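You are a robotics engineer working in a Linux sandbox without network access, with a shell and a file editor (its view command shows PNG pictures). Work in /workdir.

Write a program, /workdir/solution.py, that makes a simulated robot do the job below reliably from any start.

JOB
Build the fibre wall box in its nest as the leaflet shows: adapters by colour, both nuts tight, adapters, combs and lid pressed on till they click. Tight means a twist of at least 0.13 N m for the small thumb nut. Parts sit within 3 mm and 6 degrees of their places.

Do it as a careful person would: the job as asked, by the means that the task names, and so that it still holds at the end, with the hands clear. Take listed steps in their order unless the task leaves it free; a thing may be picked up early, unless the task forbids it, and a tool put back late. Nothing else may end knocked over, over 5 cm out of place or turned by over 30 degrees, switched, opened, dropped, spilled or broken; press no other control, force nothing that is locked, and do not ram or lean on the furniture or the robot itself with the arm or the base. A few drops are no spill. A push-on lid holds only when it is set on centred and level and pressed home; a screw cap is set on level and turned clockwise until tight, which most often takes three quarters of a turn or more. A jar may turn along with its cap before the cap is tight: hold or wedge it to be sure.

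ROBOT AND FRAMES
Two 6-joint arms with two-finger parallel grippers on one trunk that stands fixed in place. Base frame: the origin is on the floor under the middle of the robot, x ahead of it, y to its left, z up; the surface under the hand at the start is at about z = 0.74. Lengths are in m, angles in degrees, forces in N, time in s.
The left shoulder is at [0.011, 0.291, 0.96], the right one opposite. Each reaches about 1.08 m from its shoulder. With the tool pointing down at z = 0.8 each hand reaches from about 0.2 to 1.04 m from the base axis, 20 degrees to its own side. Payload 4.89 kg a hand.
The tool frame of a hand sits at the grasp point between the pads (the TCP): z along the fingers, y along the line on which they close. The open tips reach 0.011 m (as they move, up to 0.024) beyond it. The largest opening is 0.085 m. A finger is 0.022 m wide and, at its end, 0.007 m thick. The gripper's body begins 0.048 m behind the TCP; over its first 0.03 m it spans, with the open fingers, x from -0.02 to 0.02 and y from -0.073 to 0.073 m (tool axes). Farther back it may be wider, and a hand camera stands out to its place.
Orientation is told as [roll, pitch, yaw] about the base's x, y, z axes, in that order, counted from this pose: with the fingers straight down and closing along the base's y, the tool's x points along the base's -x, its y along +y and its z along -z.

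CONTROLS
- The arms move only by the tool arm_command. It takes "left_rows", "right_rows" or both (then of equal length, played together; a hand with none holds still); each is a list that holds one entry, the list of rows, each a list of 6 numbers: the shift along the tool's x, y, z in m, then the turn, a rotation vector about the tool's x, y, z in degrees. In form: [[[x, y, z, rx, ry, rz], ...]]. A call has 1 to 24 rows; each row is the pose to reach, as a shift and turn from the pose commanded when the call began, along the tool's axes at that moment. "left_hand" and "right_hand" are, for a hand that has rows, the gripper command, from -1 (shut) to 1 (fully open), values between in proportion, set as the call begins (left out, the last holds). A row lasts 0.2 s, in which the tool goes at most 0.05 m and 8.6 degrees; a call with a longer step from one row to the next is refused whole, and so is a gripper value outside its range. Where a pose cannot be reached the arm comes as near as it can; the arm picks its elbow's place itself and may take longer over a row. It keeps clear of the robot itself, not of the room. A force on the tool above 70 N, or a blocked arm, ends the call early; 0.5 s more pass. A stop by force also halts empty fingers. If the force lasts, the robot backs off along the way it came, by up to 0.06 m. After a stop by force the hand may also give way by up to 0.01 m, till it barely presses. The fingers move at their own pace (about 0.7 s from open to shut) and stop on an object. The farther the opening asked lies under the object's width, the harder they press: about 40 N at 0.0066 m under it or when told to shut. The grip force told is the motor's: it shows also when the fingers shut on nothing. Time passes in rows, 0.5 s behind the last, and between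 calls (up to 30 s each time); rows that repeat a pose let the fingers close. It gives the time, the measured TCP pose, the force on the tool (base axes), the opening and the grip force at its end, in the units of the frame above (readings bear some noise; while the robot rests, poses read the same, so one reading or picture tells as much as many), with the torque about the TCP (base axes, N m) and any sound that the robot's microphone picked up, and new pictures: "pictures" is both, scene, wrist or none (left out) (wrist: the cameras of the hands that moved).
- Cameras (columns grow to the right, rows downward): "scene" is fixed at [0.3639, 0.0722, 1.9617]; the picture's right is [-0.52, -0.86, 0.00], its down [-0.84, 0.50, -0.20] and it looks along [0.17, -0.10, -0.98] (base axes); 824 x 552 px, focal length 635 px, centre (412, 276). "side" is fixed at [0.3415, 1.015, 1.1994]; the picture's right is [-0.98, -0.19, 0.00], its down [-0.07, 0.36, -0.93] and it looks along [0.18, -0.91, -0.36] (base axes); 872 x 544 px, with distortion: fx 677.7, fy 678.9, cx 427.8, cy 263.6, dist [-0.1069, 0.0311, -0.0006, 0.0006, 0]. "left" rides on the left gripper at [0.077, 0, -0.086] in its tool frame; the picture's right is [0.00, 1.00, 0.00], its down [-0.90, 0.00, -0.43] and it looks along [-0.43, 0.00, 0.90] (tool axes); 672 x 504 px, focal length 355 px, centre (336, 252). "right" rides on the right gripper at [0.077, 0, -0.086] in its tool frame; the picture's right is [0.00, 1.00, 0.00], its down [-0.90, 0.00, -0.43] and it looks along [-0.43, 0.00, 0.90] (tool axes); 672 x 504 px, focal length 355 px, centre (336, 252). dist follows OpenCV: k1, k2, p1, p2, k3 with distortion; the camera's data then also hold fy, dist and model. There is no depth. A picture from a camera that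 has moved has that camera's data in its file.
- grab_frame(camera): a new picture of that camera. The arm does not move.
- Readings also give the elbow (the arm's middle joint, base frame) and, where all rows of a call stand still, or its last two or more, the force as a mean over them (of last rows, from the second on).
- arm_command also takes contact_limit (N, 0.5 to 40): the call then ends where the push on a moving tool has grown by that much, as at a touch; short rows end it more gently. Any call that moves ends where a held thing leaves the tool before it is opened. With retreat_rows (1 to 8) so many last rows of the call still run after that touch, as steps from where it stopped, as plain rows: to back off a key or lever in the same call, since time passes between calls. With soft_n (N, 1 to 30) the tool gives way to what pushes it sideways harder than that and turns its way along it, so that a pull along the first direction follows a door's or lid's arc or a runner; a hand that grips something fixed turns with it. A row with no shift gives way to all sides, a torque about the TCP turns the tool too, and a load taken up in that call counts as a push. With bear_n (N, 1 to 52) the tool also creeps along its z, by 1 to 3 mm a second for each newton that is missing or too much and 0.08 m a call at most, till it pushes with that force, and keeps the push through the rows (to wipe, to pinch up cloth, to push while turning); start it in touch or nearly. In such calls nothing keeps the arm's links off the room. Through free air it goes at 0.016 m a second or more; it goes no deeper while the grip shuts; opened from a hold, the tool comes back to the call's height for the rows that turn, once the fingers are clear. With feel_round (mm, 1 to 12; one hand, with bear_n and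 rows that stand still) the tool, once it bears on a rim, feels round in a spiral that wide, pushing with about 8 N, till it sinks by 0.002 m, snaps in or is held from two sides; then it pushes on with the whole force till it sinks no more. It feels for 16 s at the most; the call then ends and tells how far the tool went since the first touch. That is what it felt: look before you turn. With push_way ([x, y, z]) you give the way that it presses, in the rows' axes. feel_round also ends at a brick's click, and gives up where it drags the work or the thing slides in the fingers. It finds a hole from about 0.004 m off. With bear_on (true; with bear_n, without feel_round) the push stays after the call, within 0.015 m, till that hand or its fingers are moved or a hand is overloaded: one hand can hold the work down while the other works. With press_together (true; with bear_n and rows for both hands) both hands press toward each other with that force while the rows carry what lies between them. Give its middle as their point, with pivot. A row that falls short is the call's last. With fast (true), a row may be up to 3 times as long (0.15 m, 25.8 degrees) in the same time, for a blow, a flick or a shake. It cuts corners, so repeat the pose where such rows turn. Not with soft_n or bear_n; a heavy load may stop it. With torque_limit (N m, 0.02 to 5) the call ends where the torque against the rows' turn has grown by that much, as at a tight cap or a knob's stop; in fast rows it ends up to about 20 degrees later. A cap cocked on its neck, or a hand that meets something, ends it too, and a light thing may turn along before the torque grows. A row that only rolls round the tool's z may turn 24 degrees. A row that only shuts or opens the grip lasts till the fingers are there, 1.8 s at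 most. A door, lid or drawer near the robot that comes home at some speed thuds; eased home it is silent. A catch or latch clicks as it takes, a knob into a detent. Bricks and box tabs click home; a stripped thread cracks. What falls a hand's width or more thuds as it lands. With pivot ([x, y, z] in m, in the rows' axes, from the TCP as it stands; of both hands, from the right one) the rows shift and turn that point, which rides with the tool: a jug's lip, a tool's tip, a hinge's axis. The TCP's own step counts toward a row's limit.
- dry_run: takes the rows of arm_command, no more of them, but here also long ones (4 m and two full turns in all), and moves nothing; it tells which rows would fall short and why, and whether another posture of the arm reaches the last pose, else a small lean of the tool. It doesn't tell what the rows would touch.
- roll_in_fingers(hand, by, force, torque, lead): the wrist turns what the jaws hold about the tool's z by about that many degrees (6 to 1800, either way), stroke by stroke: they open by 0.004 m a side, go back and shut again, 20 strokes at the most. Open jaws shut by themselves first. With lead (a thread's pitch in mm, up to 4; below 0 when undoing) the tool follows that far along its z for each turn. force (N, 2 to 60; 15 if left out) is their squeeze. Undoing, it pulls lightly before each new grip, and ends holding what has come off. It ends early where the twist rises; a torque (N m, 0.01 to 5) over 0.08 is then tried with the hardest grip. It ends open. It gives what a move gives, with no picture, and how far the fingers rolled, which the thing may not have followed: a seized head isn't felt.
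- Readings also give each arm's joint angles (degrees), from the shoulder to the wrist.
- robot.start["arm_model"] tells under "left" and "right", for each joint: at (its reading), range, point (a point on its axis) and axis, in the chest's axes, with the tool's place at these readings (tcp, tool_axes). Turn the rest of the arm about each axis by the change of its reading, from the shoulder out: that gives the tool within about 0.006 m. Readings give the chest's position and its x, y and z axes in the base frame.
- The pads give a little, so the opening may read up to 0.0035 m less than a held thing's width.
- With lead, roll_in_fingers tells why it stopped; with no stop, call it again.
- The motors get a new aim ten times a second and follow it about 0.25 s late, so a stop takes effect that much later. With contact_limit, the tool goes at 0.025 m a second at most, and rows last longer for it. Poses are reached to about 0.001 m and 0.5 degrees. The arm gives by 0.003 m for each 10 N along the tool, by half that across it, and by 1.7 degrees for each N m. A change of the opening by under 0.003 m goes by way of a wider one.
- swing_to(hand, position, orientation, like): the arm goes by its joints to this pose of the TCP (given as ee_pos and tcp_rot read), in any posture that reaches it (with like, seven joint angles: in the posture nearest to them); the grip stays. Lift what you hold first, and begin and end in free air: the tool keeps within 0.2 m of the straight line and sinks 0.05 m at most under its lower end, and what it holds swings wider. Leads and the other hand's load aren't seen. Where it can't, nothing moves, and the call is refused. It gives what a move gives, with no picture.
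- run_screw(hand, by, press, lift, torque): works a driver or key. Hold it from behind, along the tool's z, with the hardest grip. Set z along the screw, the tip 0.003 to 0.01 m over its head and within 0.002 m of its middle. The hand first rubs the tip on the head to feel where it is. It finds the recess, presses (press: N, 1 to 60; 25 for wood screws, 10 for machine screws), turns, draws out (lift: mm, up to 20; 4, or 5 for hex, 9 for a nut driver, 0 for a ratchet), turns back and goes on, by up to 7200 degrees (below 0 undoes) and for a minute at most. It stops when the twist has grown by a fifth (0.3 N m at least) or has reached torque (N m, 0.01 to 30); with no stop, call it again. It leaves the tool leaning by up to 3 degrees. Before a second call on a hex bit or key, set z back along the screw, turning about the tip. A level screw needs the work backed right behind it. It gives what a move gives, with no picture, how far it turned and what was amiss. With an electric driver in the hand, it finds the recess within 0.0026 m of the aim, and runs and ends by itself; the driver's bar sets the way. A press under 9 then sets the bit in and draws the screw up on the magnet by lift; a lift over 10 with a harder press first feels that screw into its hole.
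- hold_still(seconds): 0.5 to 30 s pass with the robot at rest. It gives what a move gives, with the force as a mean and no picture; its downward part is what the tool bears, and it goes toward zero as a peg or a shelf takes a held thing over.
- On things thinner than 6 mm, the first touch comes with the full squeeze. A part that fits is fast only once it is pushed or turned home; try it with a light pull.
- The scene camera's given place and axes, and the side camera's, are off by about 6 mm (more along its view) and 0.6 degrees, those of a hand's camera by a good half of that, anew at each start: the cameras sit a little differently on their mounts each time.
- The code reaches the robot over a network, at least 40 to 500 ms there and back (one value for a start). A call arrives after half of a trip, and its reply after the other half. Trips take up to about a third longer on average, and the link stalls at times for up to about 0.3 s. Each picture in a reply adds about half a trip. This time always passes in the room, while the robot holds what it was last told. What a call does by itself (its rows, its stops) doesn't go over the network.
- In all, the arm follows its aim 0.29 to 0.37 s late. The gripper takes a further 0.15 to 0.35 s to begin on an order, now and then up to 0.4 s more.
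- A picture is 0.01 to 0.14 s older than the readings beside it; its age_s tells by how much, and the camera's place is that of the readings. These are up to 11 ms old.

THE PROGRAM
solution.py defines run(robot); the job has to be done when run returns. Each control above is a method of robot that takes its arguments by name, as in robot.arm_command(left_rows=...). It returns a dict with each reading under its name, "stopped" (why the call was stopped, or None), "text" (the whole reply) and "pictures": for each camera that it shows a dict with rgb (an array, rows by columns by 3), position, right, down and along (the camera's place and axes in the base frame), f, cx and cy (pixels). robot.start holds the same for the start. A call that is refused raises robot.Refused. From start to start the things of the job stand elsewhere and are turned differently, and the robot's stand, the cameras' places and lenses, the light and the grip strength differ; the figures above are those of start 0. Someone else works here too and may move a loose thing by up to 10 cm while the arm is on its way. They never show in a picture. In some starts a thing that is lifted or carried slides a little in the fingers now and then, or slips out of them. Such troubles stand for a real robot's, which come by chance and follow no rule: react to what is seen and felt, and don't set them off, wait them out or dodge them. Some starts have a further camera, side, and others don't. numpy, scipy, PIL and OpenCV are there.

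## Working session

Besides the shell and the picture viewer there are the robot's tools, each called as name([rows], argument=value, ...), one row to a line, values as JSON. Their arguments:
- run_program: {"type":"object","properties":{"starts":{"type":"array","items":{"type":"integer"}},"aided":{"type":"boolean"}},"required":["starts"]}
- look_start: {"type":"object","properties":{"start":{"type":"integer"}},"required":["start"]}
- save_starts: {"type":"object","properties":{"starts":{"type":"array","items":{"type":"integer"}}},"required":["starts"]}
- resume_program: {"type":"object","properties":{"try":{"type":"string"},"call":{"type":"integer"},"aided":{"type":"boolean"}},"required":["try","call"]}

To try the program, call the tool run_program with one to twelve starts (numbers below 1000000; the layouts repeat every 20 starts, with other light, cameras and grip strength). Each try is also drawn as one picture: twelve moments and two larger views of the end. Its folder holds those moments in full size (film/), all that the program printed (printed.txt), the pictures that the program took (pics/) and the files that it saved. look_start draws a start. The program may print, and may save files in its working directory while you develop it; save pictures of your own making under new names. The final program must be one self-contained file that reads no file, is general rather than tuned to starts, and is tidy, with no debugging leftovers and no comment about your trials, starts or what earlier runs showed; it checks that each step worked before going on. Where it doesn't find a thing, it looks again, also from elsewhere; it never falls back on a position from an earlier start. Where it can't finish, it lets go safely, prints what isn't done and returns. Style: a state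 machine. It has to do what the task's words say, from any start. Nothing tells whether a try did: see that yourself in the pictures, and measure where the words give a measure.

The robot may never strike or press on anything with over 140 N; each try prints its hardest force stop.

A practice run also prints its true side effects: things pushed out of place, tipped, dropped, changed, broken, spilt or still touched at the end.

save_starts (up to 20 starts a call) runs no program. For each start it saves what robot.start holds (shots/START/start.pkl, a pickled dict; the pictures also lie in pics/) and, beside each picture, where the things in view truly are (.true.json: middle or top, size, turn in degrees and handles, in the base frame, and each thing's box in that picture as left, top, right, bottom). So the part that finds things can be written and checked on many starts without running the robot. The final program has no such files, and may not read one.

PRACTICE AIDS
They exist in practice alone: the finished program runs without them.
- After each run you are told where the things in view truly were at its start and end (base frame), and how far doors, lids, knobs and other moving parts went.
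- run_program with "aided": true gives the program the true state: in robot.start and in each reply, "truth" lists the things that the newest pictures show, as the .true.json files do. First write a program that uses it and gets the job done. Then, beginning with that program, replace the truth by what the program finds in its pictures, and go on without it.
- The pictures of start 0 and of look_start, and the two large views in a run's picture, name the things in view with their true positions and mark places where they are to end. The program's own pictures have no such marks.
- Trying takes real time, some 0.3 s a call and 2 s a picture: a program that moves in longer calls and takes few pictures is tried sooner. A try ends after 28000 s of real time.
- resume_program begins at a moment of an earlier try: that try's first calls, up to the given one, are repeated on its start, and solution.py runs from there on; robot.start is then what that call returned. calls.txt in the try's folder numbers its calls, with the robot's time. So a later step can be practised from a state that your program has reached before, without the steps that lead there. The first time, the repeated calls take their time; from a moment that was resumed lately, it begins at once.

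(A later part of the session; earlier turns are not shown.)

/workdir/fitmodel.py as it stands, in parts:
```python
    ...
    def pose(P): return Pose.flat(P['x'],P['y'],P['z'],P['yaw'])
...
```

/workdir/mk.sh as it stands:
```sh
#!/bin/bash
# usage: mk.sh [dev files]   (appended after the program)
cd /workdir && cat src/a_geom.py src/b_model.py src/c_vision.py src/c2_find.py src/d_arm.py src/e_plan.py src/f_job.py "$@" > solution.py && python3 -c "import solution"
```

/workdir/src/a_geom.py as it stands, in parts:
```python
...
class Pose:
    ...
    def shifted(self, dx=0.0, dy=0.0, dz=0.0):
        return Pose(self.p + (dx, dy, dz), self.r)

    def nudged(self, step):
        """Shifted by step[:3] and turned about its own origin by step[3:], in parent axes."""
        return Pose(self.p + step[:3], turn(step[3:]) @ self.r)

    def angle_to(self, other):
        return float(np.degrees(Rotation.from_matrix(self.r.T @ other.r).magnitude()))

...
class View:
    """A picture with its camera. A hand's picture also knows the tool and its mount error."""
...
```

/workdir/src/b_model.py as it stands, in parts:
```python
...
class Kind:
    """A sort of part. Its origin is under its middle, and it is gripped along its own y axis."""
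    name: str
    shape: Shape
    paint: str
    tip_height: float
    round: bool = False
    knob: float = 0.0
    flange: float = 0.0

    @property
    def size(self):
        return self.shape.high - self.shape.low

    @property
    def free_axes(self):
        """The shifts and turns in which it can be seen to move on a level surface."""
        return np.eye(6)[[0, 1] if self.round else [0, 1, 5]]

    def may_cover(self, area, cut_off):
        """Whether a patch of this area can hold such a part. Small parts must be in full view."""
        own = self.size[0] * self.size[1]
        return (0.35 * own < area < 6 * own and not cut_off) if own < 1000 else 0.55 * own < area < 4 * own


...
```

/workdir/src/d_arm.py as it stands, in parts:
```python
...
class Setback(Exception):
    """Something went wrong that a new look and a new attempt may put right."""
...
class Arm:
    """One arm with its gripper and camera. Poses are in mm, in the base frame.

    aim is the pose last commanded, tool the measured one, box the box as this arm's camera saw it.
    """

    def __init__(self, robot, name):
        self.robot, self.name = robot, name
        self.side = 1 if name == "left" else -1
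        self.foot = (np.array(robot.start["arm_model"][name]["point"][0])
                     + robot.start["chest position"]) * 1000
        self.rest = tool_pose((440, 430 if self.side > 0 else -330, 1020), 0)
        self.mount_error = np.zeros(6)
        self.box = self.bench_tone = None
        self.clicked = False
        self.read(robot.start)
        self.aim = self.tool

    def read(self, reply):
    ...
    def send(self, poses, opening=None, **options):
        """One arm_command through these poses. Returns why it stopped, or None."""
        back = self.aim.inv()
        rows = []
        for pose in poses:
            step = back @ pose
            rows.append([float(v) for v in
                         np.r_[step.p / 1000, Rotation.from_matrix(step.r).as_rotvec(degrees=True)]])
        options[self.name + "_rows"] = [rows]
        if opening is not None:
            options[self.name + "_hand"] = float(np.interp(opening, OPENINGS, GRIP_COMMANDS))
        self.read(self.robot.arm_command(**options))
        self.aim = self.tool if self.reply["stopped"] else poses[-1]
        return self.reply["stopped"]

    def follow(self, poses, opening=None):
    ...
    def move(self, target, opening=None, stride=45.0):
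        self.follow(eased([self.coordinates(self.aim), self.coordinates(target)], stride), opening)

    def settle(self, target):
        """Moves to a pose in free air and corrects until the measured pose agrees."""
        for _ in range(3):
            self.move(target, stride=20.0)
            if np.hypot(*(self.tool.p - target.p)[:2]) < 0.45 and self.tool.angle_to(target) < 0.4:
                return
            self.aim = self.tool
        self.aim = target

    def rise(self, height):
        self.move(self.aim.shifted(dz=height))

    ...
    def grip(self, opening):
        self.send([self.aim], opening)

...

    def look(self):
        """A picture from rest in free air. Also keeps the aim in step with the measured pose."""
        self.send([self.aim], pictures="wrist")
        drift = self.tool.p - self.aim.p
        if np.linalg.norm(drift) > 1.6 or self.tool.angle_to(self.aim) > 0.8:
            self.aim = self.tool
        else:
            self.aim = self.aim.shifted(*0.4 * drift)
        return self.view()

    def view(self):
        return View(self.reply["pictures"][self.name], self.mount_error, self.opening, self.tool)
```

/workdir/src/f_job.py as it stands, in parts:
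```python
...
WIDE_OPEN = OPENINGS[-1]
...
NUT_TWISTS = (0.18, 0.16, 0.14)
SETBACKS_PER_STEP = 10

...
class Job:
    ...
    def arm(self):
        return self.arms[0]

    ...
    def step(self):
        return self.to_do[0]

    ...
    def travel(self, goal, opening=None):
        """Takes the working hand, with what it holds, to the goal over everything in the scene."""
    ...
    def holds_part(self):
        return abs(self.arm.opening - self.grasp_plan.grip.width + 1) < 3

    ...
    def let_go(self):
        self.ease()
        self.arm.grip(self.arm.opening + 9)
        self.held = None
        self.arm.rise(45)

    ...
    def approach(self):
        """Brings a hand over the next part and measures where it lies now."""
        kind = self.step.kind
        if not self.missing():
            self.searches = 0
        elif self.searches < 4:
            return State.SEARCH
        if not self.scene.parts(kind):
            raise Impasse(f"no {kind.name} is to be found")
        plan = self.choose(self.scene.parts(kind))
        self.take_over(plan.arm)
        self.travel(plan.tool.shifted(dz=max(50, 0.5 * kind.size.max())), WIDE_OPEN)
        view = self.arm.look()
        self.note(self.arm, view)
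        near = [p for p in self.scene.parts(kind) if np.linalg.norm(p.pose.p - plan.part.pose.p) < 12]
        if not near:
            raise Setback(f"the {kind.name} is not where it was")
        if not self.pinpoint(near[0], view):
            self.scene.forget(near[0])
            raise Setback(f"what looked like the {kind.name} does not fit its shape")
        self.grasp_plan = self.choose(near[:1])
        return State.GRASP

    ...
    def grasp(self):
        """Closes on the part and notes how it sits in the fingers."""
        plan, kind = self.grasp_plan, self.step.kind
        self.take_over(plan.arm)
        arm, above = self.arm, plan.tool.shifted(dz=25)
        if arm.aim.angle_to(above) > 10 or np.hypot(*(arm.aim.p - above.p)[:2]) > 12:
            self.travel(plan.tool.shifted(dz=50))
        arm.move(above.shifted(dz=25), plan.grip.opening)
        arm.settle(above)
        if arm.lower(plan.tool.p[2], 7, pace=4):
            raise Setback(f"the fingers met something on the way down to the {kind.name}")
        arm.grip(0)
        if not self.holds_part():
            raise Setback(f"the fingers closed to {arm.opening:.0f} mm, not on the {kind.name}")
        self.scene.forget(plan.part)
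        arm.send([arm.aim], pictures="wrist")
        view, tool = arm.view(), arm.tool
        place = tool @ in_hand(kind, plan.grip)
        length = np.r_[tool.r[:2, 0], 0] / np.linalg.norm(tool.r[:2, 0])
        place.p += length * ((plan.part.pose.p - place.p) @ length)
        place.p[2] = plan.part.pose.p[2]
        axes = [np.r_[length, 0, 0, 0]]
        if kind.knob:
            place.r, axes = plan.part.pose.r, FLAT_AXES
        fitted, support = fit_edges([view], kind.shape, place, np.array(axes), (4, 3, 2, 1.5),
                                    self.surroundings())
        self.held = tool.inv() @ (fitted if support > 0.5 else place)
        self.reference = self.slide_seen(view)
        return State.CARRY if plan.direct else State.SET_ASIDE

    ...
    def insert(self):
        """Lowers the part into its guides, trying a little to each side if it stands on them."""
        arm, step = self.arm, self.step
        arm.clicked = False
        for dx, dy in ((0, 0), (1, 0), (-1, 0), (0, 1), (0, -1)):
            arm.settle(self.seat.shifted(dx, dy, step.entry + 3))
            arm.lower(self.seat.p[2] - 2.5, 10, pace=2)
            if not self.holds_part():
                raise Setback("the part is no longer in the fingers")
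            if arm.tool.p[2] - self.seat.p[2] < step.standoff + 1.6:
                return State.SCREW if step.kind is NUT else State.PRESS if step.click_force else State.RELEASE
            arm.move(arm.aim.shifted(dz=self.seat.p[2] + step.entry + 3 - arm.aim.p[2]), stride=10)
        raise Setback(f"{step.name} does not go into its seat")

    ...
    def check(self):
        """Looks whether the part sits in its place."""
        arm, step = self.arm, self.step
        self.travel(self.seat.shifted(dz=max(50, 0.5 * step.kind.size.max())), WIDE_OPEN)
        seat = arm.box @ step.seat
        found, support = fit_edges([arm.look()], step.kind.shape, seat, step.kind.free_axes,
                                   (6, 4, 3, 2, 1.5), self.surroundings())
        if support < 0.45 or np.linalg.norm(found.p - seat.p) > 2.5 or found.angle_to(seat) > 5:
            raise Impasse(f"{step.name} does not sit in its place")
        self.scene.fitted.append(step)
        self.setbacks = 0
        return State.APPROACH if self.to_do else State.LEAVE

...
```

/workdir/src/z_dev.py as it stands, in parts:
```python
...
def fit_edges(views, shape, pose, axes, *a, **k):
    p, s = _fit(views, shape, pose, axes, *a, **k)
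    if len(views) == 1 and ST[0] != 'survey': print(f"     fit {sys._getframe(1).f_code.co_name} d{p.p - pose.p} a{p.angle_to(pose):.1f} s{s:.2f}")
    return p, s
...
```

```bash
cd /workdir; python3 - <<'E'
p='src/d_arm.py'; s=open(p).read()
a=s.index('    def settle(self'); b=s.index('    def rise(self')
s=s[:a]+s[b:]
s=s.replace('''    aim is the pose last commanded, tool the measured one, box the box as this arm's camera saw it.
''','''    tool is the measured pose. aim is the commanded one; after a stop it is known only roughly,
    and doubt says how roughly. box is the box as this arm's camera saw it.
''')
s=s.replace('''        self.read(robot.start)
        self.aim = self.tool
''','''        self.read(robot.start)
        self.aim, self.doubt = self.tool, 1.0
''')
s=s.replace('''        self.aim = self.tool if self.reply["stopped"] else poses[-1]
        return self.reply["stopped"]
''','''        stopped = self.reply["stopped"]
        if not stopped:
            self.aim = poses[-1]
        elif "on the row's line" in stopped:
            self.aim = poses[-1].shifted(dz=self.tool.p[2] - poses[-1].p[2])
        else:
            self.aim, self.doubt = self.tool, 1.0
        return stopped

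    def trim_aim(self):
        """Draws the aim towards the measured pose, for a hand at rest in free air."""
        turned = Rotation.from_matrix(self.tool.r @ self.aim.r.T).as_rotvec(degrees=True)
        drift = np.r_[self.tool.p - self.aim.p, turned]
        if np.linalg.norm(drift[:3]) > 3.5 or np.linalg.norm(turned) > 1.5:
            self.doubt = 20.0
        gain = self.doubt / (self.doubt + 1)
        self.aim, self.doubt = self.aim.nudged(gain * drift), gain + 0.03
''')
s=s.replace('''        self.aim = self.tool
        return "torque asked for"''','''        self.aim, self.doubt = self.tool, 1.0
        return "torque asked for"''')
a=s.index('    def look(self'); b=s.index('    def view(self')
s=s[:a]+'''    def look(self, opening=None):
        """A picture from rest."""
        self.send([self.aim], opening, pictures="wrist")
        if np.linalg.norm(self.force) < 3:
            self.trim_aim()
        return View(self.reply["pictures"][self.name], self.mount_error, self.opening, self.tool)
'''
open(p,'w').write(s)
p='src/f_job.py'; s=open(p).read()
s=s.replace('''        arm, above = self.arm, plan.tool.shifted(dz=25)
        if arm.aim.angle_to(above) > 10 or np.hypot(*(arm.aim.p - above.p)[:2]) > 12:
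            self.travel(plan.tool.shifted(dz=50))
        arm.move(above.shifted(dz=25), plan.grip.opening)
        arm.settle(above)
''','''        arm, above = self.arm, plan.tool.shifted(dz=50)
        if arm.aim.angle_to(above) > 10 or np.hypot(*(arm.aim.p - above.p)[:2]) > 12:
            self.travel(above)
        arm.move(above, plan.grip.opening)
''')
s=s.replace('''        arm.grip(0)
        if not self.holds_part():
            raise Setback(f"the fingers closed''','''        view, tool = arm.look(opening=0), arm.tool
        if not self.holds_part():
            raise Setback(f"the fingers closed''').replace('''        arm.send([arm.aim], pictures="wrist")
        view, tool = arm.view(), arm.tool
''','')
s=s.replace('''        for dx, dy in ((0, 0), (1, 0), (-1, 0), (0, 1), (0, -1)):
            arm.settle(self.seat.shifted(dx, dy, step.entry + 3))
''','''        for dx, dy in SIDE_STEPS:
            arm.move(self.seat.shifted(dx, dy, step.entry + 4))
''').replace("step.entry + 3 - arm.aim.p[2]","step.entry + 4 - arm.aim.p[2]")
s=s.replace("SETBACKS_PER_STEP","SIDE_STEPS = ((0, 0), (0.7, 0.5), (-0.7, -0.5), (0.7, -0.7), (-0.7, 0.7), (1.5, 0), (-1.5, 0), (0, 1.5), (0, -1.5))\nSETBACKS_PER_STEP",1)
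s=s.replace('''        self.travel(self.seat.shifted(dz=max(50, 0.5 * step.kind.size.max())), WIDE_OPEN)
        seat = arm.box @ step.seat
        found, support = fit_edges([arm.look()],''','''        seat = arm.box @ step.seat
        found, support = fit_edges([arm.look(WIDE_OPEN)],''')
s=s.replace("self.arm.rise(45)","self.arm.rise(self.step.kind.viewing_height)").replace("plan.tool.shifted(dz=max(50, 0.5 * kind.size.max()))","plan.tool.shifted(dz=kind.viewing_height)")
open(p,'w').write(s)
p='src/b_model.py'; s=open(p).read()
s=s.replace('''    @property
    def free_axes(self):''','''    @property
    def viewing_height(self):
        """From how far above its grip the hand's camera has it well in view."""
        return max(50.0, 0.5 * self.size.max())

    @property
    def free_axes(self):''')
open(p,'w').write(s)
E
./mk.sh src/z_dev.py; grep -n "stopped in" runs/009_*/printed.txt | sed 's/.*stopped in row [0-9]*//' | sort | uniq -c
```

```text
     12  (left hand): the force on the tool changed by as much as was asked; the commanded pose now lies on the row's line, as far along as the tool got
      6  (left hand): the torque grew by the amount asked; the commanded pose is now the measured one
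     13  (right hand): the force on the tool changed by as much as was asked; the commanded pose now lies on the row's line, as far along as the tool got
      1  (right hand): the torque grew by the amount asked; the commanded pose is now the measured one
```

run_program(starts=[21,22,25,26,27,28,29,30,31,32,33,34], aided=true)

```text
start 21: the program ran to its end; ended at 800 s after 378 calls; force stops 0; side effects: none; picture: runs/012_start21/film.png
truly, at the start (base frame, m): cable grommet middle [0.418, -0.209, 0.747], turned 82.0 degrees; cable grommet middle [0.527, -0.151, 0.747], turned -166.0 degrees; fibre spool middle [0.55, -0.061, 0.747], turned 38.0 degrees; fibre spool middle [0.758, -0.463, 0.747], turned 122.0 degrees; splitter module middle [0.764, -0.2, 0.746], turned -163.0 degrees; cable clamp bar middle [0.61, 0.348, 0.744], turned -117.0 degrees; white splice cassette middle [0.873, -0.16, 0.744], turned 89.0 degrees; cassette cover middle [0.844, 0.028, 0.744], turned -89.0 degrees; blue adapter middle [0.678, -0.187, 0.745], turned -106.0 degrees; blue adapter middle [0.631, -0.315, 0.745], turned -145.0 degrees; green adapter middle [0.798, -0.286, 0.745], turned -154.0 degrees; green adapter middle [0.619, -0.264, 0.745], turned -102.0 degrees; small thumb nut middle [0.584, 0.206, 0.746], turned -93.0 degrees; small thumb nut middle [0.467, 0.274, 0.746], turned -1.0 degrees; splice comb middle [0.608, -0.203, 0.745], turned 177.0 degrees; splice comb middle [0.666, -0.381, 0.745], turned 50.0 degrees
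truly, at the end (base frame, m): cable grommet middle [0.614, 0.071, 0.757], turned 90.0 degrees; cable grommet middle [0.614, 0.037, 0.757], turned 90.0 degrees; fibre spool middle [0.733, 0.066, 0.757], turned 38.0 degrees; fibre spool middle [0.733, -0.077, 0.757], turned -148.0 degrees; splitter module middle [0.733, -0.006, 0.756], turned -90.0 degrees; cable clamp bar middle [0.648, 0.054, 0.76], turned 90.0 degrees; white splice cassette middle [0.733, -0.006, 0.769], turned 90.0 degrees; cassette cover middle [0.733, -0.006, 0.778], turned -90.0 degrees; blue adapter middle [0.647, -0.017, 0.761], turned -90.0 degrees; blue adapter middle [0.647, -0.041, 0.761], turned -90.0 degrees; green adapter middle [0.647, -0.089, 0.761], turned -90.0 degrees; green adapter middle [0.647, -0.065, 0.761], turned -90.0 degrees; small thumb nut middle [0.647, 0.025, 0.77], turned -21.0 degrees; small thumb nut middle [0.647, 0.083, 0.77], turned -21.0 degrees; splice comb middle [0.733, 0.022, 0.774], turned 90.0 degrees; splice comb middle [0.733, -0.034, 0.774], turned 90.0 degrees
The box is built.

start 22: the program ran to its end; ended at 1009 s after 442 calls; force stops 0; side effects: none; picture: runs/012_start22/film.png
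truly, at the start (base frame, m): cable grommet middle [0.631, 0.106, 0.747], turned 109.0 degrees; cable grommet middle [0.925, -0.466, 0.747], turned 19.0 degrees; fibre spool middle [0.805, -0.353, 0.747], turned 1.0 degrees; fibre spool middle [0.701, -0.152, 0.747], turned -77.0 degrees; splitter module middle [0.799, -0.473, 0.746], turned -20.0 degrees; cable clamp bar middle [0.686, 0.268, 0.744], turned -136.0 degrees; white splice cassette middle [1.049, -0.29, 0.744], turned 161.0 degrees; cassette cover middle [0.954, 0.014, 0.744], turned -102.0 degrees; blue adapter middle [0.92, -0.122, 0.745], turned 41.0 degrees; blue adapter middle [0.814, -0.285, 0.745], turned 131.0 degrees; green adapter middle [0.634, -0.209, 0.745], turned 118.0 degrees; green adapter middle [0.865, -0.175, 0.745], turned -96.0 degrees; small thumb nut middle [0.668, 0.377, 0.746], turned -108.0 degrees; small thumb nut middle [0.581, 0.341, 0.746], turned -130.0 degrees; splice comb middle [0.525, -0.148, 0.745], turned 143.0 degrees; splice comb middle [0.522, -0.251, 0.745], turned -109.0 degrees
truly, at the end (base frame, m): cable grommet middle [0.713, 0.087, 0.757], turned 90.0 degrees; cable grommet middle [0.714, 0.121, 0.757], turned 90.0 degrees; fibre spool middle [0.833, -0.027, 0.757], turned 91.0 degrees; fibre spool middle [0.833, 0.117, 0.757], turned -167.0 degrees; splitter module middle [0.834, 0.045, 0.756], turned 90.0 degrees; cable clamp bar middle [0.747, 0.104, 0.76], turned 90.0 degrees; white splice cassette middle [0.833, 0.045, 0.769], turned -90.0 degrees; cassette cover middle [0.834, 0.045, 0.778], turned -90.0 degrees; blue adapter middle [0.747, 0.009, 0.761], turned 90.0 degrees; blue adapter middle [0.747, 0.033, 0.761], turned 90.0 degrees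; green adapter middle [0.748, -0.039, 0.761], turned 90.0 degrees; green adapter middle [0.748, -0.015, 0.761], turned -90.0 degrees; small thumb nut middle [0.747, 0.133, 0.77], turned -128.0 degrees; small thumb nut middle [0.747, 0.075, 0.77], turned -146.0 degrees; splice comb middle [0.833, 0.073, 0.774], turned 90.0 degrees; splice comb middle [0.833, 0.017, 0.774], turned -90.0 degrees
Setback in CARRY: stopped in row 14 (left hand): the held thing left the tool; the commanded pose is now the measured one
The box is built.

start 25: the program ran to its end; ended at 976 s after 436 calls; force stops 0; side effects: none; picture: runs/012_start25/film.png
truly, at the start (base frame, m): cable grommet middle [0.737, -0.174, 0.747], turned -38.0 degrees; cable grommet middle [0.966, -0.444, 0.747], turned -43.0 degrees; fibre spool middle [0.779, -0.42, 0.747], turned 138.0 degrees; fibre spool middle [0.938, -0.083, 0.747], turned -164.0 degrees; splitter module middle [0.676, -0.425, 0.746], turned -62.0 degrees; cable clamp bar middle [0.675, 0.39, 0.744], turned 112.0 degrees; white splice cassette middle [0.936, -0.303, 0.744], turned 49.0 degrees; cassette cover middle [0.96, 0.049, 0.744], turned -66.0 degrees; blue adapter middle [0.807, -0.187, 0.745], turned -145.0 degrees; blue adapter middle [0.748, -0.298, 0.745], turned -83.0 degrees; green adapter middle [0.63, -0.29, 0.745], turned -175.0 degrees; green adapter middle [0.866, -0.163, 0.745], turned -58.0 degrees; small thumb nut middle [0.507, 0.215, 0.746], turned 134.0 degrees; small thumb nut middle [0.658, 0.249, 0.746], turned 121.0 degrees; splice comb middle [0.651, -0.236, 0.745], turned -151.0 degrees; splice comb middle [0.618, -0.36, 0.745], turned 3.0 degrees
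truly, at the end (base frame, m): cable grommet middle [0.714, 0.037, 0.757], turned 90.0 degrees; cable grommet middle [0.714, 0.071, 0.757], turned 90.0 degrees; fibre spool middle [0.834, 0.067, 0.757], turned 47.0 degrees; fibre spool middle [0.834, -0.077, 0.757], turned -74.0 degrees; splitter module middle [0.833, -0.005, 0.756], turned 90.0 degrees; cable clamp bar middle [0.747, 0.054, 0.76], turned 90.0 degrees; white splice cassette middle [0.833, -0.005, 0.769], turned 90.0 degrees; cassette cover middle [0.834, -0.005, 0.778], turned -90.0 degrees; blue adapter middle [0.747, -0.017, 0.761], turned -91.0 degrees; blue adapter middle [0.747, -0.041, 0.761], turned -90.0 degrees; green adapter middle [0.747, -0.065, 0.761], turned -90.0 degrees; green adapter middle [0.747, -0.089, 0.761], turned -90.0 degrees; small thumb nut middle [0.747, 0.083, 0.77], turned -153.0 degrees; small thumb nut middle [0.747, 0.025, 0.77], turned 101.0 degrees; splice comb middle [0.833, -0.033, 0.774], turned -90.0 degrees; splice comb middle [0.833, 0.023, 0.774], turned -89.0 degrees
Setback in GRASP: the fingers closed to 0 mm, not on the grommet
Setback in APPROACH: the grommet is not where it was
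Setback in CARRY: the part has slid in the fingers
Setback in CARRY: the part has slid in the fingers
The box is built.

start 26: the program ran to its end; ended at 932 s after 421 calls; force stops 0; side effects: none; picture: runs/012_start26/film.png
truly, at the start (base frame, m): cable grommet middle [0.626, 0.042, 0.747], turned 99.0 degrees; cable grommet middle [0.618, -0.416, 0.747], turned -64.0 degrees; fibre spool middle [0.619, -0.057, 0.747], turned 13.0 degrees; fibre spool middle [0.661, -0.271, 0.747], turned 176.0 degrees; splitter module middle [0.53, -0.055, 0.746], turned -71.0 degrees; cable clamp bar middle [0.64, 0.504, 0.744], turned 9.0 degrees; white splice cassette middle [0.866, -0.251, 0.744], turned -104.0 degrees; cassette cover middle [0.894, -0.016, 0.744], turned -88.0 degrees; blue adapter middle [0.781, -0.161, 0.745], turned -156.0 degrees; blue adapter middle [0.628, -0.211, 0.745], turned -149.0 degrees; green adapter middle [0.764, -0.322, 0.745], turned 18.0 degrees; green adapter middle [0.571, -0.138, 0.745], turned -104.0 degrees; small thumb nut middle [0.553, 0.341, 0.746], turned -74.0 degrees; small thumb nut middle [0.475, 0.427, 0.746], turned 27.0 degrees; splice comb middle [0.574, -0.196, 0.745], turned 68.0 degrees; splice comb middle [0.578, -0.29, 0.745], turned 132.0 degrees
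truly, at the end (base frame, m): cable grommet middle [0.664, 0.087, 0.757], turned 90.0 degrees; cable grommet middle [0.664, 0.121, 0.757], turned 90.0 degrees; fibre spool middle [0.784, 0.117, 0.757], turned -77.0 degrees; fibre spool middle [0.783, -0.027, 0.757], turned -95.0 degrees; splitter module middle [0.784, 0.044, 0.756], turned -90.0 degrees; cable clamp bar middle [0.698, 0.104, 0.76], turned -90.0 degrees; white splice cassette middle [0.783, 0.045, 0.769], turned -90.0 degrees; cassette cover middle [0.783, 0.044, 0.778], turned -90.0 degrees; blue adapter middle [0.697, 0.033, 0.761], turned -90.0 degrees; blue adapter middle [0.697, 0.009, 0.761], turned -90.0 degrees; green adapter middle [0.697, -0.039, 0.761], turned 90.0 degrees; green adapter middle [0.697, -0.015, 0.761], turned -91.0 degrees; small thumb nut middle [0.697, 0.075, 0.77], turned -92.0 degrees; small thumb nut middle [0.697, 0.133, 0.77], turned -3.0 degrees; splice comb middle [0.783, 0.017, 0.774], turned 90.0 degrees; splice comb middle [0.783, 0.073, 0.774], turned 90.0 degrees
Setback in INSERT: grommet 2 does not go into its seat
The box is built.

start 27: the program ran to its end; ended at 904 s after 394 calls; force stops 0; side effects: none; picture: runs/012_start27/film.png
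truly, at the start (base frame, m): cable grommet middle [0.563, 0.006, 0.747], turned -107.0 degrees; cable grommet middle [0.641, -0.255, 0.747], turned -101.0 degrees; fibre spool middle [0.608, -0.145, 0.747], turned -133.0 degrees; fibre spool middle [0.817, -0.454, 0.747], turned 163.0 degrees; splitter module middle [0.713, -0.361, 0.746], turned -6.0 degrees; cable clamp bar middle [0.798, 0.154, 0.744], turned -141.0 degrees; white splice cassette middle [0.978, -0.327, 0.744], turned -9.0 degrees; cassette cover middle [0.895, -0.138, 0.744], turned -80.0 degrees; blue adapter middle [0.772, -0.175, 0.745], turned 155.0 degrees; blue adapter middle [0.73, -0.31, 0.745], turned -103.0 degrees; green adapter middle [0.679, -0.457, 0.745], turned -80.0 degrees; green adapter middle [0.704, -0.144, 0.745], turned -89.0 degrees; small thumb nut middle [0.676, 0.197, 0.746], turned 34.0 degrees; small thumb nut middle [0.612, 0.277, 0.746], turned 37.0 degrees; splice comb middle [0.533, -0.179, 0.745], turned 154.0 degrees; splice comb middle [0.564, -0.251, 0.745], turned -31.0 degrees
truly, at the end (base frame, m): cable grommet middle [0.664, 0.038, 0.757], turned 90.0 degrees; cable grommet middle [0.663, 0.072, 0.757], turned 90.0 degrees; fibre spool middle [0.783, 0.068, 0.757], turned -58.0 degrees; fibre spool middle [0.783, -0.076, 0.757], turned -106.0 degrees; splitter module middle [0.783, -0.005, 0.756], turned 90.0 degrees; cable clamp bar middle [0.697, 0.055, 0.76], turned 90.0 degrees; white splice cassette middle [0.783, -0.004, 0.769], turned 90.0 degrees; cassette cover middle [0.783, -0.005, 0.778], turned 90.0 degrees; blue adapter middle [0.697, -0.04, 0.761], turned -90.0 degrees; blue adapter middle [0.697, -0.016, 0.761], turned -90.0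 degrees; green adapter middle [0.697, -0.064, 0.761], turned -90.0 degrees; small thumb nut middle [0.697, 0.026, 0.77], turned 104.0 degrees; small thumb nut middle [0.697, 0.084, 0.77], turned 18.0 degrees; splice comb middle [0.783, 0.024, 0.774], turned 90.0 degrees; splice comb middle [0.783, -0.032, 0.774], turned -90.0 degrees; wall box lid middle [0.747, -0.004, 0.788], turned 90.0 degrees
The box is built.

start 28: the program ran to its end; ended at 852 s after 375 calls; force stops 0; side effects: none; picture: runs/012_start28/film.png
truly, at the start (base frame, m): cable grommet middle [0.856, -0.139, 0.747], turned -135.0 degrees; cable grommet middle [0.511, -0.361, 0.747], turned -154.0 degrees; fibre spool middle [0.793, -0.455, 0.747], turned 111.0 degrees; fibre spool middle [0.485, -0.055, 0.747], turned 10.0 degrees; splitter module middle [0.735, -0.345, 0.746], turned -109.0 degrees; cable clamp bar middle [0.495, 0.361, 0.744], turned 33.0 degrees; white splice cassette middle [0.811, -0.291, 0.744], turned -88.0 degrees; cassette cover middle [0.842, 0.022, 0.744], turned -99.0 degrees; blue adapter middle [0.598, -0.156, 0.745], turned -87.0 degrees; blue adapter middle [0.557, -0.319, 0.745], turned -128.0 degrees; green adapter middle [0.557, -0.373, 0.745], turned -94.0 degrees; green adapter middle [0.704, -0.226, 0.745], turned -35.0 degrees; small thumb nut middle [0.515, 0.284, 0.746], turned 32.0 degrees; small thumb nut middle [0.657, 0.472, 0.746], turned -178.0 degrees; splice comb middle [0.548, -0.252, 0.745], turned 6.0 degrees; splice comb middle [0.616, -0.337, 0.745], turned -171.0 degrees
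truly, at the end (base frame, m): cable grommet middle [0.613, 0.071, 0.757], turned -90.0 degrees; cable grommet middle [0.614, 0.037, 0.757], turned -90.0 degrees; fibre spool middle [0.734, -0.077, 0.757], turned -162.0 degrees; fibre spool middle [0.733, 0.067, 0.757], turned 10.0 degrees; splitter module middle [0.733, -0.005, 0.756], turned -90.0 degrees; cable clamp bar middle [0.648, 0.054, 0.76], turned -90.0 degrees; white splice cassette middle [0.733, -0.006, 0.769], turned -90.0 degrees; cassette cover middle [0.733, -0.005, 0.778], turned -90.0 degrees; blue adapter middle [0.647, -0.017, 0.761], turned -89.0 degrees; blue adapter middle [0.647, -0.041, 0.761], turned -90.0 degrees; green adapter middle [0.647, -0.065, 0.761], turned -90.0 degrees; green adapter middle [0.647, -0.089, 0.761], turned 90.0 degrees; small thumb nut middle [0.647, 0.025, 0.77], turned 106.0 degrees; small thumb nut middle [0.647, 0.083, 0.77], turned 165.0 degrees; splice comb middle [0.733, 0.022, 0.773], turned -90.0 degrees; splice comb middle [0.733, -0.034, 0.774], turned -90.0 degrees
Setback in CARRY: the part has slid in the fingers
The box is built.

start 29: the program ran to its end; ended at 969 s after 429 calls; force stops 0; side effects: none; picture: runs/012_start29/film.png
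truly, at the start (base frame, m): cable grommet middle [0.602, -0.268, 0.747], turned -31.0 degrees; cable grommet middle [0.593, -0.045, 0.747], turned -137.0 degrees; fibre spool middle [0.931, -0.23, 0.747], turned 54.0 degrees; fibre spool middle [0.857, -0.262, 0.747], turned -168.0 degrees; splitter module middle [0.804, -0.52, 0.746], turned 41.0 degrees; cable clamp bar middle [0.616, -0.111, 0.744], turned 155.0 degrees; white splice cassette middle [0.833, -0.374, 0.744], turned 179.0 degrees; cassette cover middle [0.936, -0.091, 0.744], turned 85.0 degrees; blue adapter middle [0.81, -0.207, 0.745], turned -104.0 degrees; blue adapter middle [0.695, -0.267, 0.745], turned -76.0 degrees; green adapter middle [0.801, -0.438, 0.745], turned -112.0 degrees; green adapter middle [0.802, -0.148, 0.745], turned -149.0 degrees; small thumb nut middle [0.541, 0.149, 0.746], turned 85.0 degrees; small thumb nut middle [0.613, 0.401, 0.746], turned -63.0 degrees; splice comb middle [0.52, -0.271, 0.745], turned 66.0 degrees; splice comb middle [0.586, -0.313, 0.745], turned 129.0 degrees
truly, at the end (base frame, m): cable grommet middle [0.713, 0.072, 0.757], turned 90.0 degrees; cable grommet middle [0.713, 0.038, 0.757], turned 90.0 degrees; fibre spool middle [0.833, -0.077, 0.757], turned 136.0 degrees; fibre spool middle [0.833, 0.068, 0.757], turned 104.0 degrees; splitter module middle [0.833, -0.005, 0.756], turned 90.0 degrees; cable clamp bar middle [0.748, 0.054, 0.76], turned -90.0 degrees; white splice cassette middle [0.833, -0.005, 0.769], turned -90.0 degrees; cassette cover middle [0.833, -0.005, 0.778], turned 90.0 degrees; blue adapter middle [0.747, -0.017, 0.761], turned -90.0 degrees; blue adapter middle [0.747, -0.041, 0.761], turned -90.0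 degrees; green adapter middle [0.747, -0.065, 0.761], turned -90.0 degrees; green adapter middle [0.747, -0.089, 0.761], turned -90.0 degrees; small thumb nut middle [0.747, 0.025, 0.77], turned -23.0 degrees; small thumb nut middle [0.747, 0.083, 0.77], turned -81.0 degrees; splice comb middle [0.833, -0.033, 0.774], turned 90.0 degrees; splice comb middle [0.833, 0.023, 0.774], turned 90.0 degrees
Setback in CARRY: stopped in row 9 (left hand): the held thing left the tool; the commanded pose is now the measured one
The box is built.

start 30: the program ran to its end; ended at 866 s after 383 calls; force stops 0; side effects: none; picture: runs/012_start30/film.png
truly, at the start (base frame, m): cable grommet middle [0.902, -0.369, 0.747], turned -139.0 degrees; cable grommet middle [0.601, -0.077, 0.747], turned 82.0 degrees; fibre spool middle [0.737, -0.409, 0.747], turned 93.0 degrees; fibre spool middle [0.793, -0.156, 0.747], turned -38.0 degrees; splitter module middle [0.544, -0.323, 0.746], turned -16.0 degrees; cable clamp bar middle [0.571, 0.217, 0.744], turned 85.0 degrees; white splice cassette middle [0.906, -0.243, 0.744], turned -90.0 degrees; cassette cover middle [0.906, 0.064, 0.744], turned -91.0 degrees; blue adapter middle [0.724, -0.098, 0.745], turned 101.0 degrees; blue adapter middle [0.646, -0.258, 0.745], turned 110.0 degrees; green adapter middle [0.771, -0.327, 0.745], turned -117.0 degrees; green adapter middle [0.703, -0.163, 0.745], turned -35.0 degrees; small thumb nut middle [0.533, 0.299, 0.746], turned 96.0 degrees; small thumb nut middle [0.519, 0.357, 0.746], turned 112.0 degrees; splice comb middle [0.567, -0.154, 0.745], turned 86.0 degrees; splice comb middle [0.623, -0.194, 0.745], turned -7.0 degrees
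truly, at the end (base frame, m): cable grommet middle [0.664, 0.12, 0.757], turned -89.0 degrees; cable grommet middle [0.664, 0.086, 0.757], turned 91.0 degrees; fibre spool middle [0.784, -0.027, 0.757], turned -176.0 degrees; fibre spool middle [0.784, 0.117, 0.757], turned -38.0 degrees; splitter module middle [0.783, 0.045, 0.756], turned 90.0 degrees; cable clamp bar middle [0.697, 0.103, 0.76], turned 90.0 degrees; white splice cassette middle [0.784, 0.045, 0.769], turned -90.0 degrees; cassette cover middle [0.784, 0.044, 0.778], turned 90.0 degrees; blue adapter middle [0.698, 0.009, 0.761], turned 91.0 degrees; blue adapter middle [0.698, 0.033, 0.761], turned 89.0 degrees; green adapter middle [0.698, -0.015, 0.761], turned -89.0 degrees; green adapter middle [0.698, -0.039, 0.761], turned 90.0 degrees; small thumb nut middle [0.698, 0.075, 0.77], turned 77.0 degrees; small thumb nut middle [0.698, 0.133, 0.77], turned 93.0 degrees; splice comb middle [0.784, 0.017, 0.774], turned 90.0 degrees; splice comb middle [0.784, 0.073, 0.774], turned -90.0 degrees
The box is built.

start 31: the program ran to its end; ended at 858 s after 386 calls; force stops 0; side effects: none; picture: runs/012_start31/film.png
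truly, at the start (base frame, m): cable grommet middle [0.826, -0.249, 0.747], turned 112.0 degrees; cable grommet middle [0.944, -0.303, 0.747], turned -139.0 degrees; fibre spool middle [0.65, -0.206, 0.747], turned -89.0 degrees; fibre spool middle [0.552, -0.436, 0.747], turned 40.0 degrees; splitter module middle [0.802, -0.341, 0.746], turned 109.0 degrees; cable clamp bar middle [0.492, 0.272, 0.744], turned 119.0 degrees; white splice cassette middle [0.932, -0.395, 0.744], turned 17.0 degrees; cassette cover middle [0.884, -0.188, 0.744], turned -91.0 degrees; blue adapter middle [0.758, -0.226, 0.745], turned -62.0 degrees; blue adapter middle [0.729, -0.331, 0.745], turned -128.0 degrees; green adapter middle [0.592, -0.353, 0.745], turned -117.0 degrees; green adapter middle [0.642, -0.295, 0.745], turned -81.0 degrees; small thumb nut middle [0.507, 0.155, 0.746], turned 166.0 degrees; small thumb nut middle [0.714, 0.397, 0.746], turned 139.0 degrees; splice comb middle [0.535, -0.291, 0.745], turned 23.0 degrees; splice comb middle [0.631, -0.429, 0.745], turned -168.0 degrees
truly, at the end (base frame, m): cable grommet middle [0.664, -0.013, 0.757], turned -90.0 degrees; cable grommet middle [0.663, 0.021, 0.757], turned -89.0 degrees; fibre spool middle [0.783, 0.017, 0.757], turned -89.0 degrees; fibre spool middle [0.783, -0.127, 0.757], turned 132.0 degrees; splitter module middle [0.782, -0.055, 0.756], turned -90.0 degrees; cable clamp bar middle [0.697, 0.004, 0.76], turned 90.0 degrees; white splice cassette middle [0.782, -0.055, 0.769], turned 90.0 degrees; cassette cover middle [0.782, -0.055, 0.778], turned -90.0 degrees; blue adapter middle [0.697, -0.091, 0.761], turned -90.0 degrees; blue adapter middle [0.697, -0.067, 0.761], turned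 -90.0 degrees; green adapter middle [0.697, -0.115, 0.761], turned -90.0 degrees; green adapter middle [0.697, -0.139, 0.761], turned -90.0 degrees; small thumb nut middle [0.697, -0.025, 0.77], turned -121.0 degrees; small thumb nut middle [0.696, 0.033, 0.77], turned 121.0 degrees; splice comb middle [0.782, -0.083, 0.774], turned 90.0 degrees; splice comb middle [0.782, -0.027, 0.774], turned 90.0 degrees
Setback in CARRY: the part has slid in the fingers
The box is built.

start 32: the program ran to its end; ended at 948 s after 400 calls; force stops 0; side effects: none; picture: runs/012_start32/film.png
truly, at the start (base frame, m): cable grommet middle [0.512, 0.042, 0.747], turned -85.0 degrees; cable grommet middle [0.787, -0.226, 0.747], turned 126.0 degrees; fibre spool middle [0.715, -0.162, 0.747], turned 53.0 degrees; fibre spool middle [0.647, -0.426, 0.747], turned 130.0 degrees; splitter module middle [0.511, -0.153, 0.746], turned -24.0 degrees; cable clamp bar middle [0.389, 0.305, 0.744], turned -35.0 degrees; white splice cassette middle [0.871, -0.321, 0.744], turned 162.0 degrees; cassette cover middle [0.803, 0.051, 0.744], turned -99.0 degrees; blue adapter middle [0.623, -0.121, 0.745], turned -110.0 degrees; blue adapter middle [0.574, -0.293, 0.745], turned -176.0 degrees; green adapter middle [0.73, -0.264, 0.745], turned 1.0 degrees; green adapter middle [0.725, -0.097, 0.745], turned -3.0 degrees; small thumb nut middle [0.612, 0.396, 0.746], turned 162.0 degrees; small thumb nut middle [0.496, 0.386, 0.746], turned -163.0 degrees; splice comb middle [0.523, -0.227, 0.745], turned 165.0 degrees; splice comb middle [0.448, -0.373, 0.745], turned 2.0 degrees
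truly, at the end (base frame, m): cable grommet middle [0.564, 0.087, 0.757], turned -90.0 degrees; cable grommet middle [0.563, 0.121, 0.757], turned -89.0 degrees; fibre spool middle [0.682, 0.117, 0.757], turned 53.0 degrees; fibre spool middle [0.683, -0.027, 0.757], turned -49.0 degrees; splitter module middle [0.683, 0.045, 0.756], turned -90.0 degrees; cable clamp bar middle [0.597, 0.103, 0.76], turned -90.0 degrees; white splice cassette middle [0.683, 0.045, 0.769], turned -90.0 degrees; cassette cover middle [0.683, 0.044, 0.778], turned -90.0 degrees; blue adapter middle [0.597, 0.033, 0.761], turned -90.0 degrees; blue adapter middle [0.597, 0.009, 0.761], turned -90.0 degrees; green adapter middle [0.597, -0.015, 0.761], turned 90.0 degrees; green adapter middle [0.597, -0.039, 0.761], turned 90.0 degrees; small thumb nut middle [0.597, 0.075, 0.77], turned 149.0 degrees; small thumb nut middle [0.597, 0.133, 0.77], turned -178.0 degrees; splice comb middle [0.683, 0.073, 0.774], turned 90.0 degrees; splice comb middle [0.682, 0.017, 0.774], turned 90.0 degrees
Setback in CARRY: the part has slid in the fingers
Setback in CARRY: the part has slid in the fingers
The box is built.

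start 33: the program ran to its end; ended at 932 s after 398 calls; force stops 0; side effects: none; picture: runs/012_start33/film.png
truly, at the start (base frame, m): cable grommet middle [0.651, -0.29, 0.747], turned 168.0 degrees; cable grommet middle [0.616, -0.321, 0.747], turned 179.0 degrees; fibre spool middle [0.995, -0.275, 0.747], turned -118.0 degrees; fibre spool middle [0.661, -0.141, 0.747], turned 8.0 degrees; splitter module middle [0.767, -0.41, 0.746], turned -156.0 degrees; cable clamp bar middle [0.536, 0.107, 0.744], turned 119.0 degrees; white splice cassette middle [0.869, -0.345, 0.744], turned 92.0 degrees; cassette cover middle [0.899, 0.039, 0.744], turned 95.0 degrees; blue adapter middle [0.819, -0.171, 0.745], turned 150.0 degrees; blue adapter middle [0.769, -0.236, 0.745], turned -106.0 degrees; green adapter middle [0.782, -0.324, 0.745], turned -29.0 degrees; green adapter middle [0.696, -0.198, 0.745], turned -102.0 degrees; small thumb nut middle [0.658, 0.211, 0.746], turned 44.0 degrees; small thumb nut middle [0.647, 0.29, 0.746], turned 172.0 degrees; splice comb middle [0.605, -0.251, 0.745], turned 173.0 degrees; splice comb middle [0.545, -0.251, 0.745], turned 154.0 degrees
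truly, at the end (base frame, m): cable grommet middle [0.663, 0.122, 0.757], turned -90.0 degrees; cable grommet middle [0.664, 0.088, 0.757], turned -90.0 degrees; fibre spool middle [0.783, -0.026, 0.757], turned -27.0 degrees; fibre spool middle [0.784, 0.118, 0.757], turned 8.0 degrees; splitter module middle [0.783, 0.046, 0.756], turned -90.0 degrees; cable clamp bar middle [0.697, 0.104, 0.76], turned 90.0 degrees; white splice cassette middle [0.783, 0.046, 0.769], turned 90.0 degrees; cassette cover middle [0.783, 0.046, 0.778], turned -90.0 degrees; blue adapter middle [0.697, 0.009, 0.761], turned -90.0 degrees; blue adapter middle [0.697, 0.033, 0.761], turned -90.0 degrees; green adapter middle [0.697, -0.039, 0.761], turned 90.0 degrees; green adapter middle [0.697, -0.015, 0.761], turned -90.0 degrees; small thumb nut middle [0.697, 0.075, 0.77], turned -60.0 degrees; small thumb nut middle [0.697, 0.133, 0.77], turned 155.0 degrees; splice comb middle [0.783, 0.018, 0.774], turned 90.0 degrees; splice comb middle [0.783, 0.074, 0.774], turned 90.0 degrees
Setback in CARRY: the part has slid in the fingers
The box is built.

start 34: the program ran to its end; ended at 895 s after 401 calls; force stops 0; side effects: none; picture: runs/012_start34/film.png
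truly, at the start (base frame, m): cable grommet middle [0.67, -0.263, 0.747], turned -104.0 degrees; cable grommet middle [0.804, -0.4, 0.747], turned -77.0 degrees; fibre spool middle [0.559, -0.116, 0.747], turned 75.0 degrees; fibre spool middle [0.831, -0.333, 0.747], turned -9.0 degrees; splitter module middle [0.54, -0.268, 0.746], turned -6.0 degrees; cable clamp bar middle [0.612, 0.072, 0.744], turned 64.0 degrees; white splice cassette middle [0.975, -0.282, 0.744], turned -35.0 degrees; cassette cover middle [0.912, -0.004, 0.744], turned 81.0 degrees; blue adapter middle [0.694, -0.142, 0.745], turned 155.0 degrees; blue adapter middle [0.76, -0.259, 0.745], turned -128.0 degrees; green adapter middle [0.839, -0.277, 0.745], turned -97.0 degrees; green adapter middle [0.843, -0.179, 0.745], turned -81.0 degrees; small thumb nut middle [0.543, 0.17, 0.746], turned 2.0 degrees; small thumb nut middle [0.542, 0.3, 0.746], turned -55.0 degrees; splice comb middle [0.552, -0.216, 0.745], turned -93.0 degrees; splice comb middle [0.691, -0.435, 0.745], turned -157.0 degrees
truly, at the end (base frame, m): cable grommet middle [0.663, 0.088, 0.757], turned -90.0 degrees; cable grommet middle [0.664, 0.122, 0.757], turned -90.0 degrees; fibre spool middle [0.783, 0.117, 0.757], turned 75.0 degrees; fibre spool middle [0.783, -0.026, 0.757], turned 81.0 degrees; splitter module middle [0.783, 0.045, 0.756], turned 90.0 degrees; cable clamp bar middle [0.697, 0.104, 0.76], turned 90.0 degrees; white splice cassette middle [0.783, 0.045, 0.769], turned 90.0 degrees; cassette cover middle [0.783, 0.046, 0.778], turned 90.0 degrees; blue adapter middle [0.697, 0.009, 0.761], turned -90.0 degrees; blue adapter middle [0.697, 0.033, 0.761], turned -90.0 degrees; green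 adapter middle [0.697, -0.015, 0.761], turned -90.0 degrees; green adapter middle [0.697, -0.039, 0.761], turned -90.0 degrees; small thumb nut middle [0.697, 0.075, 0.77], turned -103.0 degrees; small thumb nut middle [0.697, 0.133, 0.77], turned -75.0 degrees; splice comb middle [0.783, 0.073, 0.774], turned -90.0 degrees; splice comb middle [0.783, 0.017, 0.774], turned -90.0 degrees
Setback in CARRY: the part has slid in the fingers
The box is built.
```

```bash
cd /workdir; cp solution.py v/sol_012.py; V=1 python3 an.py 012 | grep -v "{'SURVEY" | cut -c1-420
```

```text
== runs/012_start21 t 800 grip 26 built check max 1.4 0.7 min s 0.77
  ins -0.4x2 -0.9x2 0.2 0.1 0.1 0.1 0.1 4.6! 4.9x2! -0.2 3.0 4.0x3 -0.4 0.1 0.1 -0.3 1.3
  slide -0.2 0.0 -0.4 0.1 0.4 0.0 -0.4 0.2 -0.1 0.1 -0.1 -0.2 0.2 0.2 0.0 0.9 -0.0
   SET_ASIDE spool 2
== runs/012_start22 t 1009 grip 30 built check max 1.2 0.9 min s 0.77
  ins -0.6 -0.6x2 0.3 0.1 -0.1 0.2 0.1 4.8! 4.7! -0.3 3.6x2 2.3x4 -0.2 0.3 0.1 -0.2 1.4
  slide 0.3 -0.4 -0.1 0.1 0.0 0.1 -0.0 -0.2 0.1 -0.5 0.9 -0.2 -0.9 -0.1 -0.1 -0.6 -0.6
   SET_ASIDE grommet 2 | SET_ASIDE blue adapter 2 | SET_ASIDE splitter | SET_ASIDE cassette | [814s comb 1] Setback in CARRY: stopped in row 14 (left hand): the held thing left the tool; the commanded pose is now the measured one | SEARCH comb 1 | SEARCH comb 1 | SET_ASIDE cassette cover
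== runs/012_start25 t 976 grip 32 built check max 1.3 0.6 min s 0.73
  ins -0.5 -0.9 0.1 0.3 0.3 -0.2 -0.1 5.1! 4.8! -0.1 3.1x4 3.4 -0.3 -0.3 -0.0 -0.1 1.4
  slide 0.0 0.2 0.2 0.1 0.0 -0.1 0.4 1.4 0.1 0.3 0.3 -1.0 -0.2 0.2 -0.2 -0.1 -0.3 -1.6 0.0
   [107s grommet 1] Setback in GRASP: the fingers closed to 0 mm, not on the grommet | [112s grommet 1] Setback in APPROACH: the grommet is not where it was | SET_ASIDE grommet 2 | [342s thumb nut 1] Setback in CARRY: the part has slid in the fingers | SET_ASIDE thumb nut 1 | SET_ASIDE spool 1 | SET_ASIDE spool 2 | SET_ASIDE cassette cover | [930s lid] Setback in CARRY: the part has slid in the fingers | SET_ASIDE li
== runs/012_start26 t 932 grip 32 built check max 1.2 1.0 min s 0.74
  ins -1.2 16.7x9! -0.3x3 0.3 -0.0 0.0 0.1 -0.0 4.5! 4.6! 0.0 3.0 2.2 -0.4 0.1 -0.2 -0.2 1.3
  slide -0.5 0.7 -0.1 0.4 0.1 -0.5 -0.1 -0.1 -0.3 0.1 -0.2 -0.1 0.0 -0.4 -0.4 0.3 -0.1 -0.7
   SET_ASIDE grommet 1 | SET_ASIDE grommet 2 | [236s grommet 2] Setback in INSERT: grommet 2 does not go into its seat | SET_ASIDE grommet 2 | SET_ASIDE cassette cover
== runs/012_start27 t 904 grip 30 built check max 0.9 0.8 min s 0.59
  ins -0.5 -0.3 0.2 0.2 0.1 -0.1 -0.0 4.7! 4.5! -0.3 2.3 3.5 0.1 -0.1 -0.1 -0.3 1.2
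  slide -0.6 0.1 0.4 -0.1 -0.1 0.4 -0.4 0.3 0.2 -0.4 -0.1 0.1 0.2 0.2 -0.1 -0.4 0.4
   SET_ASIDE green adapter 1 | SET_ASIDE green adapter 2 | SET_ASIDE spool 2 | SET_ASIDE cassette
== runs/012_start28 t 852 grip 27 built check max 1.2 0.8 min s 0.66
  ins -0.7! -0.2 0.1 -0.1 0.2! 0.0 -0.1 4.6! 4.5x2! -0.2 3.2 3.1 -0.0 0.0 -0.4 -0.5 1.6!
  slide 0.0 0.2 0.1 -0.1 -0.2 0.0 0.1 -0.3 0.1 -0.1 0.0 -0.2 0.0 0.0 0.2 0.2 1.2 0.2
   SET_ASIDE spool 2 | [802s lid] Setback in CARRY: the part has slid in the fingers | SET_ASIDE lid
== runs/012_start29 t 969 grip 38 built check max 1.0 0.7 min s 0.79
  ins -0.4x3 -0.3 0.3 0.1 0.2 0.4 -0.3 4.6! 4.8! 1.4x7! 4.2x3 3.2x2 -0.2 -0.0 -0.1 -0.0 1.3
  slide -0.8 0.0 0.0 0.2 0.0 0.2 -0.1 -0.1 0.1 -0.8 -0.7 -0.9 0.3 -0.2 0.1 -0.5 0.4
   SET_ASIDE green adapter 2 | SET_ASIDE splitter | SET_ASIDE spool 1 | SET_ASIDE cassette cover | [927s lid] Setback in CARRY: stopped in row 9 (left hand): the held thing left the tool; the commanded pose is now the measured one | SEARCH lid
== runs/012_start30 t 866 grip 33 built check max 1.3 0.9 min s 0.62
  ins -0.5 -0.4 0.1 -0.1 0.1 0.0 -0.2 4.8! 4.8! -0.3x2 3.8 3.8 -0.1 -0.5 0.1 -0.2 1.5
  slide -0.1 -0.1 0.3 0.0 0.1 -0.1 0.0 -0.2 0.0 -0.2 0.0 -0.2 -0.2 0.3 0.0 -0.5 0.4
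   SET_ASIDE blue adapter 2 | SET_ASIDE spool 2 | SET_ASIDE cassette cover
== runs/012_start31 t 858 grip 26 built check max 1.2 0.6 min s 0.77
  ins -0.4 0.4 -0.0 0.0 0.2 0.0 0.1 4.6! 4.5! -0.4 3.8 2.5x2 -0.4 -0.4 0.1 -0.1 1.5
  slide -0.1 -0.3 0.4 0.4 0.0 0.4 -1.3 -0.1 1.2 0.5 0.2 -0.2 -0.2 0.2 -0.4 -0.6 -0.2 0.3
   SEARCH blue adapter 1 | [315s clamp bar] Setback in CARRY: the part has slid in the fingers | SET_ASIDE clamp bar | SET_ASIDE cassette cover
== runs/012_start32 t 948 grip 37 built check max 1.1 0.8 min s 0.48
  ins -0.7 -0.4 -0.0 0.2 -0.1 -0.1 -0.1 4.9! 4.6! -0.2 2.8 2.6 -0.5 -0.1 -0.0 0.0 1.3
  slide 0.0 -0.2 0.0 0.1 0.2 -0.1 0.1 0.4 0.1 -0.1 0.1 0.2 0.0 0.0 0.1 -0.4 -0.1 -0.4 0.0
   [120s grommet 1] Setback in CARRY: the part has slid in the fingers | SET_ASIDE grommet 1 | [144s grommet 1] Setback in CARRY: the part has slid in the fingers | SET_ASIDE grommet 1 | SET_ASIDE green adapter 2 | SET_ASIDE clamp bar | SET_ASIDE spool 2
== runs/012_start33 t 932 grip 22 built check max 1.2 0.8 min s 0.79
  ins -0.5 -0.6 -0.2 -0.0 0.1 -0.0 -0.2 4.9! 4.3! -0.1 2.9 3.3x3 -0.2 -0.4 -0.3 0.0 1.5
  slide 0.0 0.5 0.3 0.4 -0.4 0.7 -0.3 -0.1 -0.1 0.0 -0.1 -0.3 0.0 -0.6 -0.2 -0.1 0.5 -0.7
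   [291s clamp bar] Setback in CARRY: the part has slid in the fingers | SET_ASIDE clamp bar | SET_ASIDE splitter | SET_ASIDE spool 2 | SET_ASIDE cassette cover
== runs/012_start34 t 895 grip 31 built check max 1.3 0.3 min s 0.78
  ins -0.6 -0.5 -0.2 0.2 0.2 0.1 0.0 4.6! 4.6! -0.1 3.8 4.0 -0.2 -0.3 -0.3 -0.5 1.5
  slide 0.3 -0.1 0.5 0.1 0.0 -0.2 0.2 -0.1 0.1 0.4 -0.1 0.0 0.1 0.3 -0.1 0.4 -2.5 -0.1
   SET_ASIDE grommet 2 | SET_ASIDE cassette | SET_ASIDE comb 2 | SET_ASIDE cassette cover | [849s lid] Setback in CARRY: the part has slid in the fingers | SET_ASIDE lid
```

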